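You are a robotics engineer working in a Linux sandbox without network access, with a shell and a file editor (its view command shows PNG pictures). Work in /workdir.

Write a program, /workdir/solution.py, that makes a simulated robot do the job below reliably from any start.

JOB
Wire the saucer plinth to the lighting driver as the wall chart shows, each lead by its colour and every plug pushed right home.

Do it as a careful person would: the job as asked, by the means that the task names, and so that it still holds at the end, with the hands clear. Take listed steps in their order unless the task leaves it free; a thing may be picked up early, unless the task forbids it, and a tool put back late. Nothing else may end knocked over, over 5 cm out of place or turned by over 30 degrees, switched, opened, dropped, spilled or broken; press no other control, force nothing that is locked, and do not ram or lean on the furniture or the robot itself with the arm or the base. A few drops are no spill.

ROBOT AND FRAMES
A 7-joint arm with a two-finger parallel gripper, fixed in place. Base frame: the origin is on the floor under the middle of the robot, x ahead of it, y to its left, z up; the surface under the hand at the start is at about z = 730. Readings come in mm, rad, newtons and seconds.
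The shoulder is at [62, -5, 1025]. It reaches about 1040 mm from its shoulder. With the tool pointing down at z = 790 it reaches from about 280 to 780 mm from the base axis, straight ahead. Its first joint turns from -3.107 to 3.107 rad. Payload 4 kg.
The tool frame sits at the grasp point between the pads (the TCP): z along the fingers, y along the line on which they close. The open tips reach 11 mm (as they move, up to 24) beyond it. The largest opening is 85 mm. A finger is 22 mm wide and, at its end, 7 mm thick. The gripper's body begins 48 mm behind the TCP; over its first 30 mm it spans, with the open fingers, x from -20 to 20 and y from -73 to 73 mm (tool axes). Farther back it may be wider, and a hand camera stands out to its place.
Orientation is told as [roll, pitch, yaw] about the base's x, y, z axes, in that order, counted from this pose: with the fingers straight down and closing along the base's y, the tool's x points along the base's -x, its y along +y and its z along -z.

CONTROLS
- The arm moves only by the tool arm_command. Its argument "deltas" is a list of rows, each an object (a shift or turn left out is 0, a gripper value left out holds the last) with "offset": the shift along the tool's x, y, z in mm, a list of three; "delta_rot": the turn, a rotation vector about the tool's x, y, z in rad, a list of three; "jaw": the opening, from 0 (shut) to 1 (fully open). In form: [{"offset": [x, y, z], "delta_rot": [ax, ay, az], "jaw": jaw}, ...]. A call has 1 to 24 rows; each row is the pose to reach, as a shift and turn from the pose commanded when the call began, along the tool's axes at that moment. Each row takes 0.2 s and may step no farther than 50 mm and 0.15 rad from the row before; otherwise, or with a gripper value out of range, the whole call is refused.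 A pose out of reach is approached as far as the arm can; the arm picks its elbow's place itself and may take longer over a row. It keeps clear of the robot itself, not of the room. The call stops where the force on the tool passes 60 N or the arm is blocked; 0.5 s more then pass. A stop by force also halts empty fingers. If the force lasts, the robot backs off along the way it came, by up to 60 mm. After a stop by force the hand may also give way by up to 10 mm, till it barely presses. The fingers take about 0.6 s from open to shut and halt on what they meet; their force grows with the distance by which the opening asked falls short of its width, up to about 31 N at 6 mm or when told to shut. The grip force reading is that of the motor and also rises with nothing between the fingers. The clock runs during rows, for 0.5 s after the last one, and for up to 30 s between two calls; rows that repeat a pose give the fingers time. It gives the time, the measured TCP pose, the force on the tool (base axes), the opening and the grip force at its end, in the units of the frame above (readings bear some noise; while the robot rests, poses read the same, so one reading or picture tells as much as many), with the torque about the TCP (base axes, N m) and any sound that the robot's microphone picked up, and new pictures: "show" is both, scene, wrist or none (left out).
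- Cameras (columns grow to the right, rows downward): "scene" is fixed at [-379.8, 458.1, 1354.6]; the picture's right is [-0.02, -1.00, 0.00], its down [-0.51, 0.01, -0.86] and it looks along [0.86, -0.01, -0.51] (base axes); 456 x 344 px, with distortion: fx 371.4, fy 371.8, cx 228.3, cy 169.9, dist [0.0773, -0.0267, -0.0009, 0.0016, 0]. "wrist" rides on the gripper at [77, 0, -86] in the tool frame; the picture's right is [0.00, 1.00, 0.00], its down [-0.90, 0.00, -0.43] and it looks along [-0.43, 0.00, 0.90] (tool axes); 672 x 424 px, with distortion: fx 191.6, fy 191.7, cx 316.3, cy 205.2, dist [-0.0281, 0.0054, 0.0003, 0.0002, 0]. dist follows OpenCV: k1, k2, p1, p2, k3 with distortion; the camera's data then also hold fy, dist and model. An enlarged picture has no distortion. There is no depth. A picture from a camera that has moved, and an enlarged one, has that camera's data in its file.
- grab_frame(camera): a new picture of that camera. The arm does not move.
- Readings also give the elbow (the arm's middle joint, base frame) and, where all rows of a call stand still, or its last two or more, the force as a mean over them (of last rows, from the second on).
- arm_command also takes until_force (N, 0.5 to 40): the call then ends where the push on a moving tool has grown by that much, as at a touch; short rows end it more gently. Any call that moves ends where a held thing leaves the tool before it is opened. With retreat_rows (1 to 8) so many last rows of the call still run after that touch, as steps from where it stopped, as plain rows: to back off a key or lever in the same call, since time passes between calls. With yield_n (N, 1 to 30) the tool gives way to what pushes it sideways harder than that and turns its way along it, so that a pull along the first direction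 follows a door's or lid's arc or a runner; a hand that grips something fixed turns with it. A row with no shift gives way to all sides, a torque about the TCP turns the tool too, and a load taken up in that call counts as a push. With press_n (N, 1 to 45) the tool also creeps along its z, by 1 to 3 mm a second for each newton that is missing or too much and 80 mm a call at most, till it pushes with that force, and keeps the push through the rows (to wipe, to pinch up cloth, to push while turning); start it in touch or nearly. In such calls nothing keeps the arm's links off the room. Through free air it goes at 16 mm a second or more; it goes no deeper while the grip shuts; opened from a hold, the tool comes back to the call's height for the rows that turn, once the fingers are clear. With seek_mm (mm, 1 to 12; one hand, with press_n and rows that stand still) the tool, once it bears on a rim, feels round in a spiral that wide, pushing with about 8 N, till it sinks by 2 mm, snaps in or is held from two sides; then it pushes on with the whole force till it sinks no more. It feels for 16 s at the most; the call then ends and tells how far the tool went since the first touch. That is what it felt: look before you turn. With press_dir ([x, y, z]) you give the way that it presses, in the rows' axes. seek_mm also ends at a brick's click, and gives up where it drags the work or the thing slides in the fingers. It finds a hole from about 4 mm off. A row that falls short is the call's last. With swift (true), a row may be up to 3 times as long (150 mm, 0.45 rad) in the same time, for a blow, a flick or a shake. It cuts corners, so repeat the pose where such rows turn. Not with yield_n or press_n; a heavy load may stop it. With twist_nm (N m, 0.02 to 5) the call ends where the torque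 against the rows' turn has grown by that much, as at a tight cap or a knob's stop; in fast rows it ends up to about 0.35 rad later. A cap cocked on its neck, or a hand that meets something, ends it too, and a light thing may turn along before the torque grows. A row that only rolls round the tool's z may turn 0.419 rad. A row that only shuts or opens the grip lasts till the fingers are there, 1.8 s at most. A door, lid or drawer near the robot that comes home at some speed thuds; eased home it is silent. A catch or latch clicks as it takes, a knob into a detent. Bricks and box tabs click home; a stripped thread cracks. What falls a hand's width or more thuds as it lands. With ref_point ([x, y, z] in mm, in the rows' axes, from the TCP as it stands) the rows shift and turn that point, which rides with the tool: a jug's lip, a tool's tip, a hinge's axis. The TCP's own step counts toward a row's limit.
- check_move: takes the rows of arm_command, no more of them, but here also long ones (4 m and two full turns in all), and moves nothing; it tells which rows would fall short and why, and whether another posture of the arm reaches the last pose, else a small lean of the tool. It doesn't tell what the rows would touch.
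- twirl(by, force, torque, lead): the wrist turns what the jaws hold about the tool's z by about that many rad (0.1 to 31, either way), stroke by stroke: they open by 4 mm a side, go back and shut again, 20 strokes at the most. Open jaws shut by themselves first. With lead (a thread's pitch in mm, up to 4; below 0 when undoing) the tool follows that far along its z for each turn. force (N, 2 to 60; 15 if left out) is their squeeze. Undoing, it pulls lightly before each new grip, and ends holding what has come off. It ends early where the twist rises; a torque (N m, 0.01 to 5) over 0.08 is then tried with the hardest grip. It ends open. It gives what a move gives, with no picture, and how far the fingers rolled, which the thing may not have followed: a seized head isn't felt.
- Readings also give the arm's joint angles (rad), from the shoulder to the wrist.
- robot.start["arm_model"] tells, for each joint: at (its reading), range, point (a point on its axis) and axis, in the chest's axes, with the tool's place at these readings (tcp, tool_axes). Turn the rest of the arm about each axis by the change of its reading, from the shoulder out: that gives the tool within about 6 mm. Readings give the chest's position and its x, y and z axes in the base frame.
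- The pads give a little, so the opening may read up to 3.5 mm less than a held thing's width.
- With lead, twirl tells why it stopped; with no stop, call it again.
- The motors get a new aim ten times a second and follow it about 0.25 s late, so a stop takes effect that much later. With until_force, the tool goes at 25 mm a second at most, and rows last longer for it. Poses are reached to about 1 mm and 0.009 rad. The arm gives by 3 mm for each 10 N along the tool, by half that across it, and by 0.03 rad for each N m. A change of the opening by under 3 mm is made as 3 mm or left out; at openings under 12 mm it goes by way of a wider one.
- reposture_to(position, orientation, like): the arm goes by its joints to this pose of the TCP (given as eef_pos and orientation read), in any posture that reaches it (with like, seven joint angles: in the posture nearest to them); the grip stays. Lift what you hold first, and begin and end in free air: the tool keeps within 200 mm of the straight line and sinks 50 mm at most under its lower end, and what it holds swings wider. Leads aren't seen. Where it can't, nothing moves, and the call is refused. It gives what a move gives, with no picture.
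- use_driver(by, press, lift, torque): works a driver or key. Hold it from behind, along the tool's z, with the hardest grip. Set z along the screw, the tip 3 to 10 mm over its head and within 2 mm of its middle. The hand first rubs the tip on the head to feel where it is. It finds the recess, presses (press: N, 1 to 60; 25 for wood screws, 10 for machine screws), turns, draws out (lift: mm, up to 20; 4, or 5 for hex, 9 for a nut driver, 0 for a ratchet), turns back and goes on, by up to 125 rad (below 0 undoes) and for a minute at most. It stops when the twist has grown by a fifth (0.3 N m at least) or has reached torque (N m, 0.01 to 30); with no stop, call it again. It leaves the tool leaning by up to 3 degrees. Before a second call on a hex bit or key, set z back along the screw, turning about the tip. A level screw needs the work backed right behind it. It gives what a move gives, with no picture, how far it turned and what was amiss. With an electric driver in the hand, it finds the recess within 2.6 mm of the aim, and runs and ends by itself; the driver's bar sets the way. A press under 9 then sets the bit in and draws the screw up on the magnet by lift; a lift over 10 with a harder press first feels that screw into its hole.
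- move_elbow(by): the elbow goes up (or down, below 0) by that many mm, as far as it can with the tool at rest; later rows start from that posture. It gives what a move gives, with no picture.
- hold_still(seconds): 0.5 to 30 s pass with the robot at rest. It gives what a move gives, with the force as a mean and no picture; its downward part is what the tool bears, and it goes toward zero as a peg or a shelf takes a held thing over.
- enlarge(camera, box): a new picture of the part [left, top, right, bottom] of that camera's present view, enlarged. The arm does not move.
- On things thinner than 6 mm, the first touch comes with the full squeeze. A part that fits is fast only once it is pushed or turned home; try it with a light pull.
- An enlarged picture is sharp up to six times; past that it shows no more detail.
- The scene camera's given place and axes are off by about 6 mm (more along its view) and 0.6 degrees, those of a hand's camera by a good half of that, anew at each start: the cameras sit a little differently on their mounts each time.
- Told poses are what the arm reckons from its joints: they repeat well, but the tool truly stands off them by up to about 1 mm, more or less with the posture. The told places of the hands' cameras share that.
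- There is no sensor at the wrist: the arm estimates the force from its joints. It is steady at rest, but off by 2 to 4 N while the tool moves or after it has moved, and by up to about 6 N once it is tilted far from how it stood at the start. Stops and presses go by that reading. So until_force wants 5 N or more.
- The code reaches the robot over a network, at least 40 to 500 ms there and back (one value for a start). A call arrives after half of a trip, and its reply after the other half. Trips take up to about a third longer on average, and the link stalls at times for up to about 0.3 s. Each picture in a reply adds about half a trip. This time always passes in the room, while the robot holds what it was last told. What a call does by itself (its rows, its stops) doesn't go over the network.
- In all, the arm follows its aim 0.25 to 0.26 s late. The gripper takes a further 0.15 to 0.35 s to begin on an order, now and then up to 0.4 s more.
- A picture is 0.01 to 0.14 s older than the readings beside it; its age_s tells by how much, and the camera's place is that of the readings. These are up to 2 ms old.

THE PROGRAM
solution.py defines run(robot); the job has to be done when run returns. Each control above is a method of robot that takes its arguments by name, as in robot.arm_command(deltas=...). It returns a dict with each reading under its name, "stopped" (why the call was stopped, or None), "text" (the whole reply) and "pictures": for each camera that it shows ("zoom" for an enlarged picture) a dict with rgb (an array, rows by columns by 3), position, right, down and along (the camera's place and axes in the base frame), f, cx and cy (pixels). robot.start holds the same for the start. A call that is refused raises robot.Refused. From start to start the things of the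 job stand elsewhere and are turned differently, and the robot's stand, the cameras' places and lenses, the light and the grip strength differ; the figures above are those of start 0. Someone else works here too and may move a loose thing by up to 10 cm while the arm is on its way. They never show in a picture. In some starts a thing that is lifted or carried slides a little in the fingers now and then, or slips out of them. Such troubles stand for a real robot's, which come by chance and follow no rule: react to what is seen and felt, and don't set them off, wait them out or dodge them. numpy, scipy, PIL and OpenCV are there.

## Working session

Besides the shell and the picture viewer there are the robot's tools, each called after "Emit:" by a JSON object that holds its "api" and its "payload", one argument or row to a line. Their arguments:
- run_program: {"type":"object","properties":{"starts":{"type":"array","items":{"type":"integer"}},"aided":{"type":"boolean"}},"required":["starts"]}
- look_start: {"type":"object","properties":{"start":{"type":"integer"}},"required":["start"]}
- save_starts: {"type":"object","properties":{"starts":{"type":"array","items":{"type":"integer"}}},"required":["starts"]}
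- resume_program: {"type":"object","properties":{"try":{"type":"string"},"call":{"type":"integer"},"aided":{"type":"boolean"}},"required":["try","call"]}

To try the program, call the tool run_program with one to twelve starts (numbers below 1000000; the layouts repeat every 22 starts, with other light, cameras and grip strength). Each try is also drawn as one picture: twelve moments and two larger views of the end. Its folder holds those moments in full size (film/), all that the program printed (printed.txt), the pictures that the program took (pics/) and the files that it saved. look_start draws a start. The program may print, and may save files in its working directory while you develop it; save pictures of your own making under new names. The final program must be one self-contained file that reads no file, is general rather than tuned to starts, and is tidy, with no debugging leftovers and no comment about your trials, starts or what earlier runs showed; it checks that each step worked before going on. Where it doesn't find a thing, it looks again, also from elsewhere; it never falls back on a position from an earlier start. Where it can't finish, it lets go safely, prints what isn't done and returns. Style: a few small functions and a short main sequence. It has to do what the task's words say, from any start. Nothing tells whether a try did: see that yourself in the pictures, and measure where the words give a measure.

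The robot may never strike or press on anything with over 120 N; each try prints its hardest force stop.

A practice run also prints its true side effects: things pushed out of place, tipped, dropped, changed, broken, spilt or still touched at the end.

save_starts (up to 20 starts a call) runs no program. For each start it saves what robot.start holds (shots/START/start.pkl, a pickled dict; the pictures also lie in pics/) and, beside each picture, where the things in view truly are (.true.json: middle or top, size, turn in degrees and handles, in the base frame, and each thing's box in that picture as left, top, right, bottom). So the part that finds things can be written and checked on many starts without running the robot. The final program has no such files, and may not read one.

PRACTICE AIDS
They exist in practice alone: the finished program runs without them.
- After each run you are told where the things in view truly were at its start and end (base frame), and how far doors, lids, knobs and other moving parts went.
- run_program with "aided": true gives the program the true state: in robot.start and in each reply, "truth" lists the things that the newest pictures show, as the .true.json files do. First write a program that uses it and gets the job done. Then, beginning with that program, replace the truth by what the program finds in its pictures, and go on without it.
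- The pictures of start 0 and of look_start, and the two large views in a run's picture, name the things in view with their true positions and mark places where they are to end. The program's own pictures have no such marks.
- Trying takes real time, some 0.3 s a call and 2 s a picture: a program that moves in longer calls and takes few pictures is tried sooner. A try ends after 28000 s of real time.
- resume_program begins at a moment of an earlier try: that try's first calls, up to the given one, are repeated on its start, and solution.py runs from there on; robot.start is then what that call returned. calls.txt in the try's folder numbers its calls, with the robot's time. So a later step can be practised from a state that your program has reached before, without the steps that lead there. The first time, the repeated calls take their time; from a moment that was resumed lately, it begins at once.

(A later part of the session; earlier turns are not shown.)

View /workdir/my/m.png

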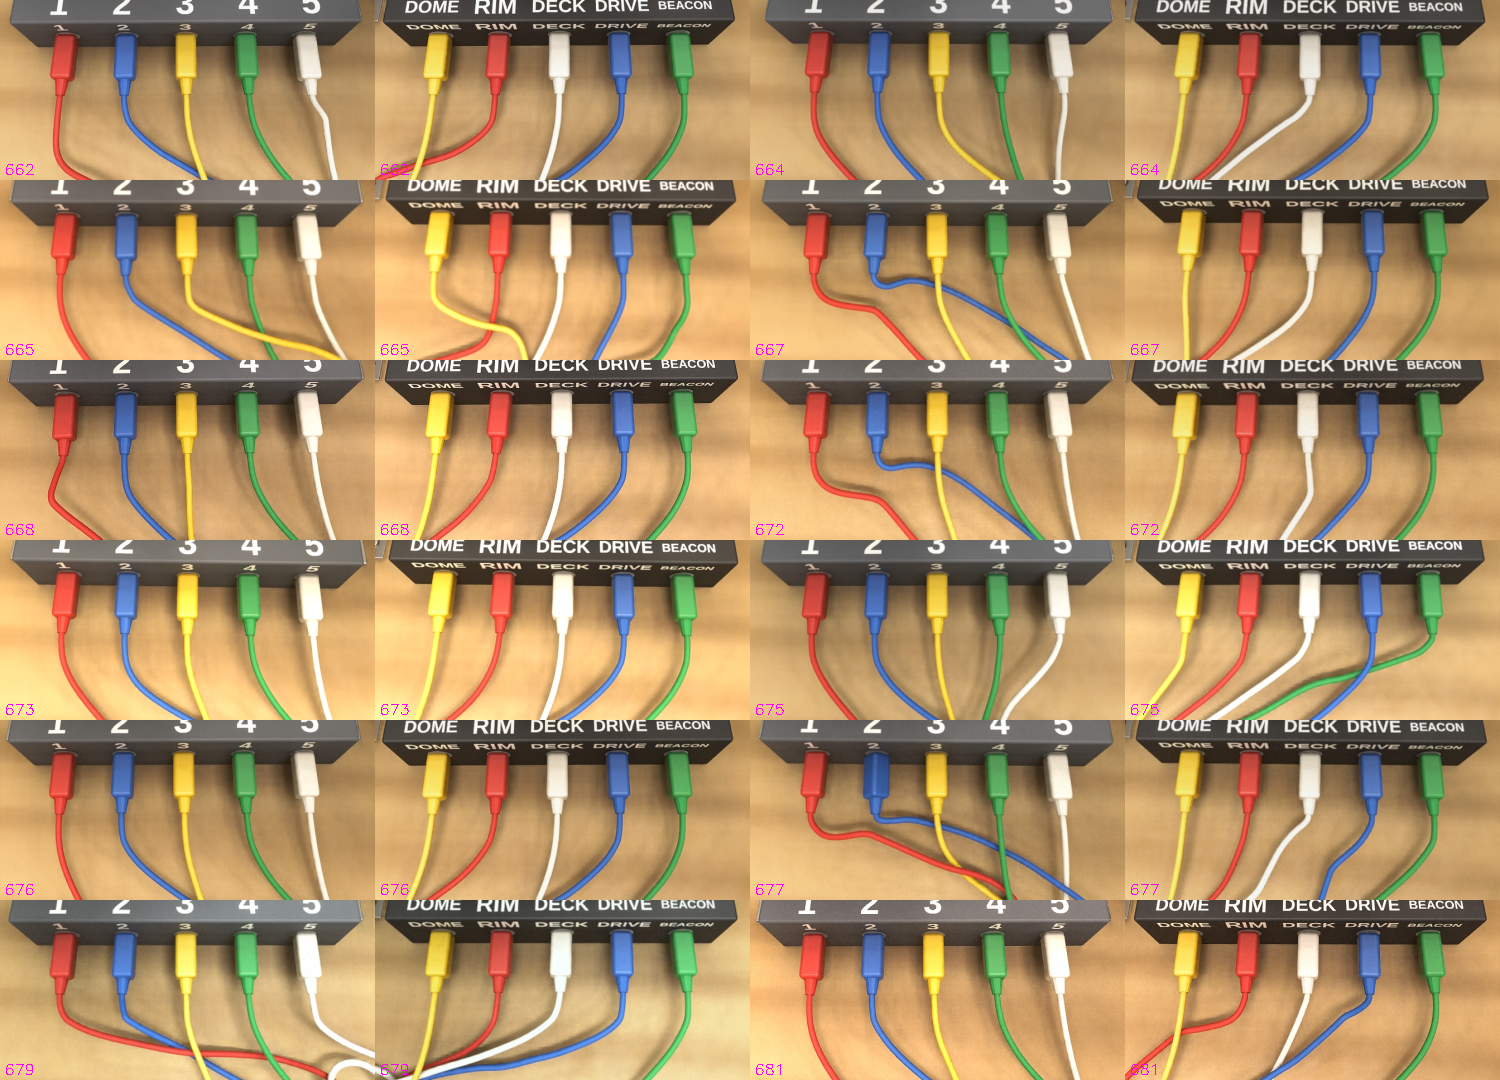

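View /workdir/my/m2.png

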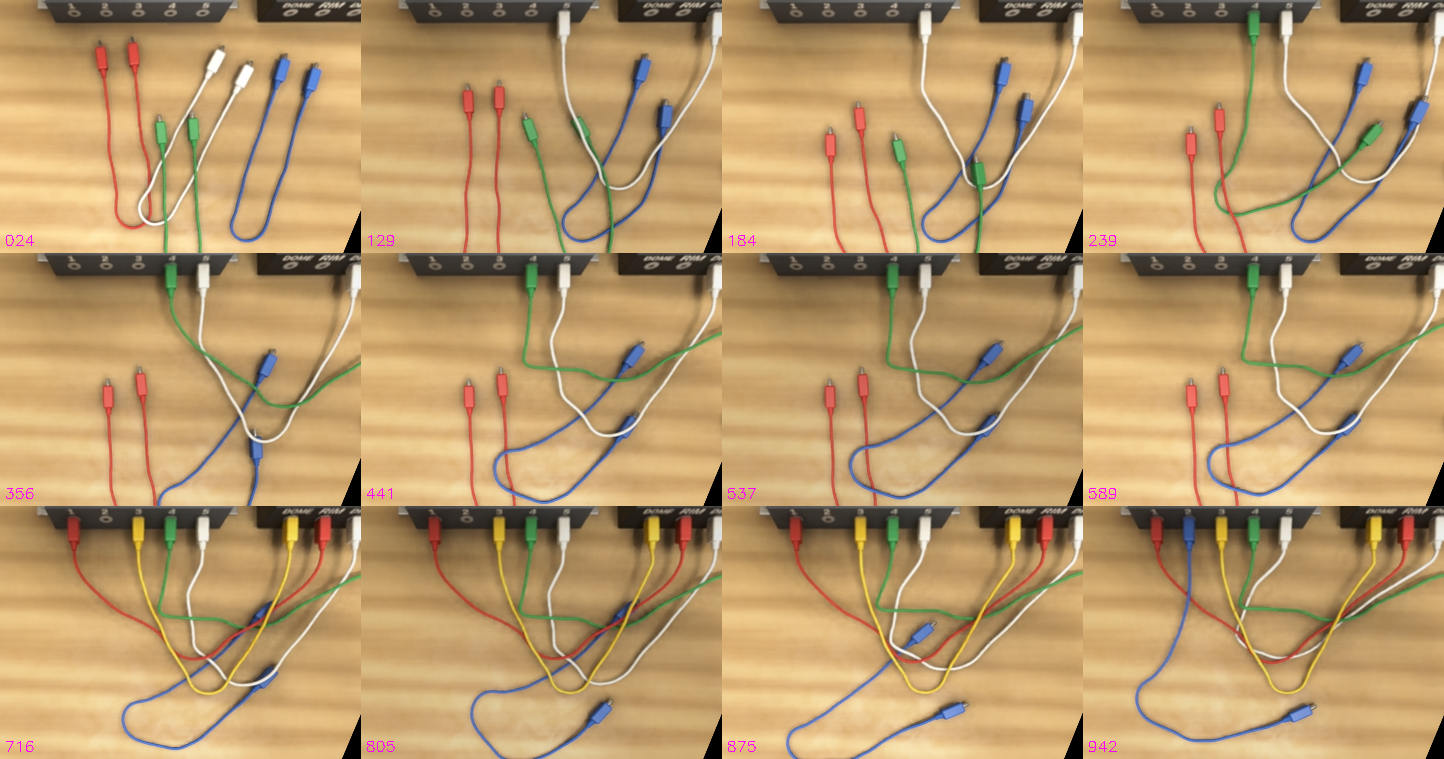

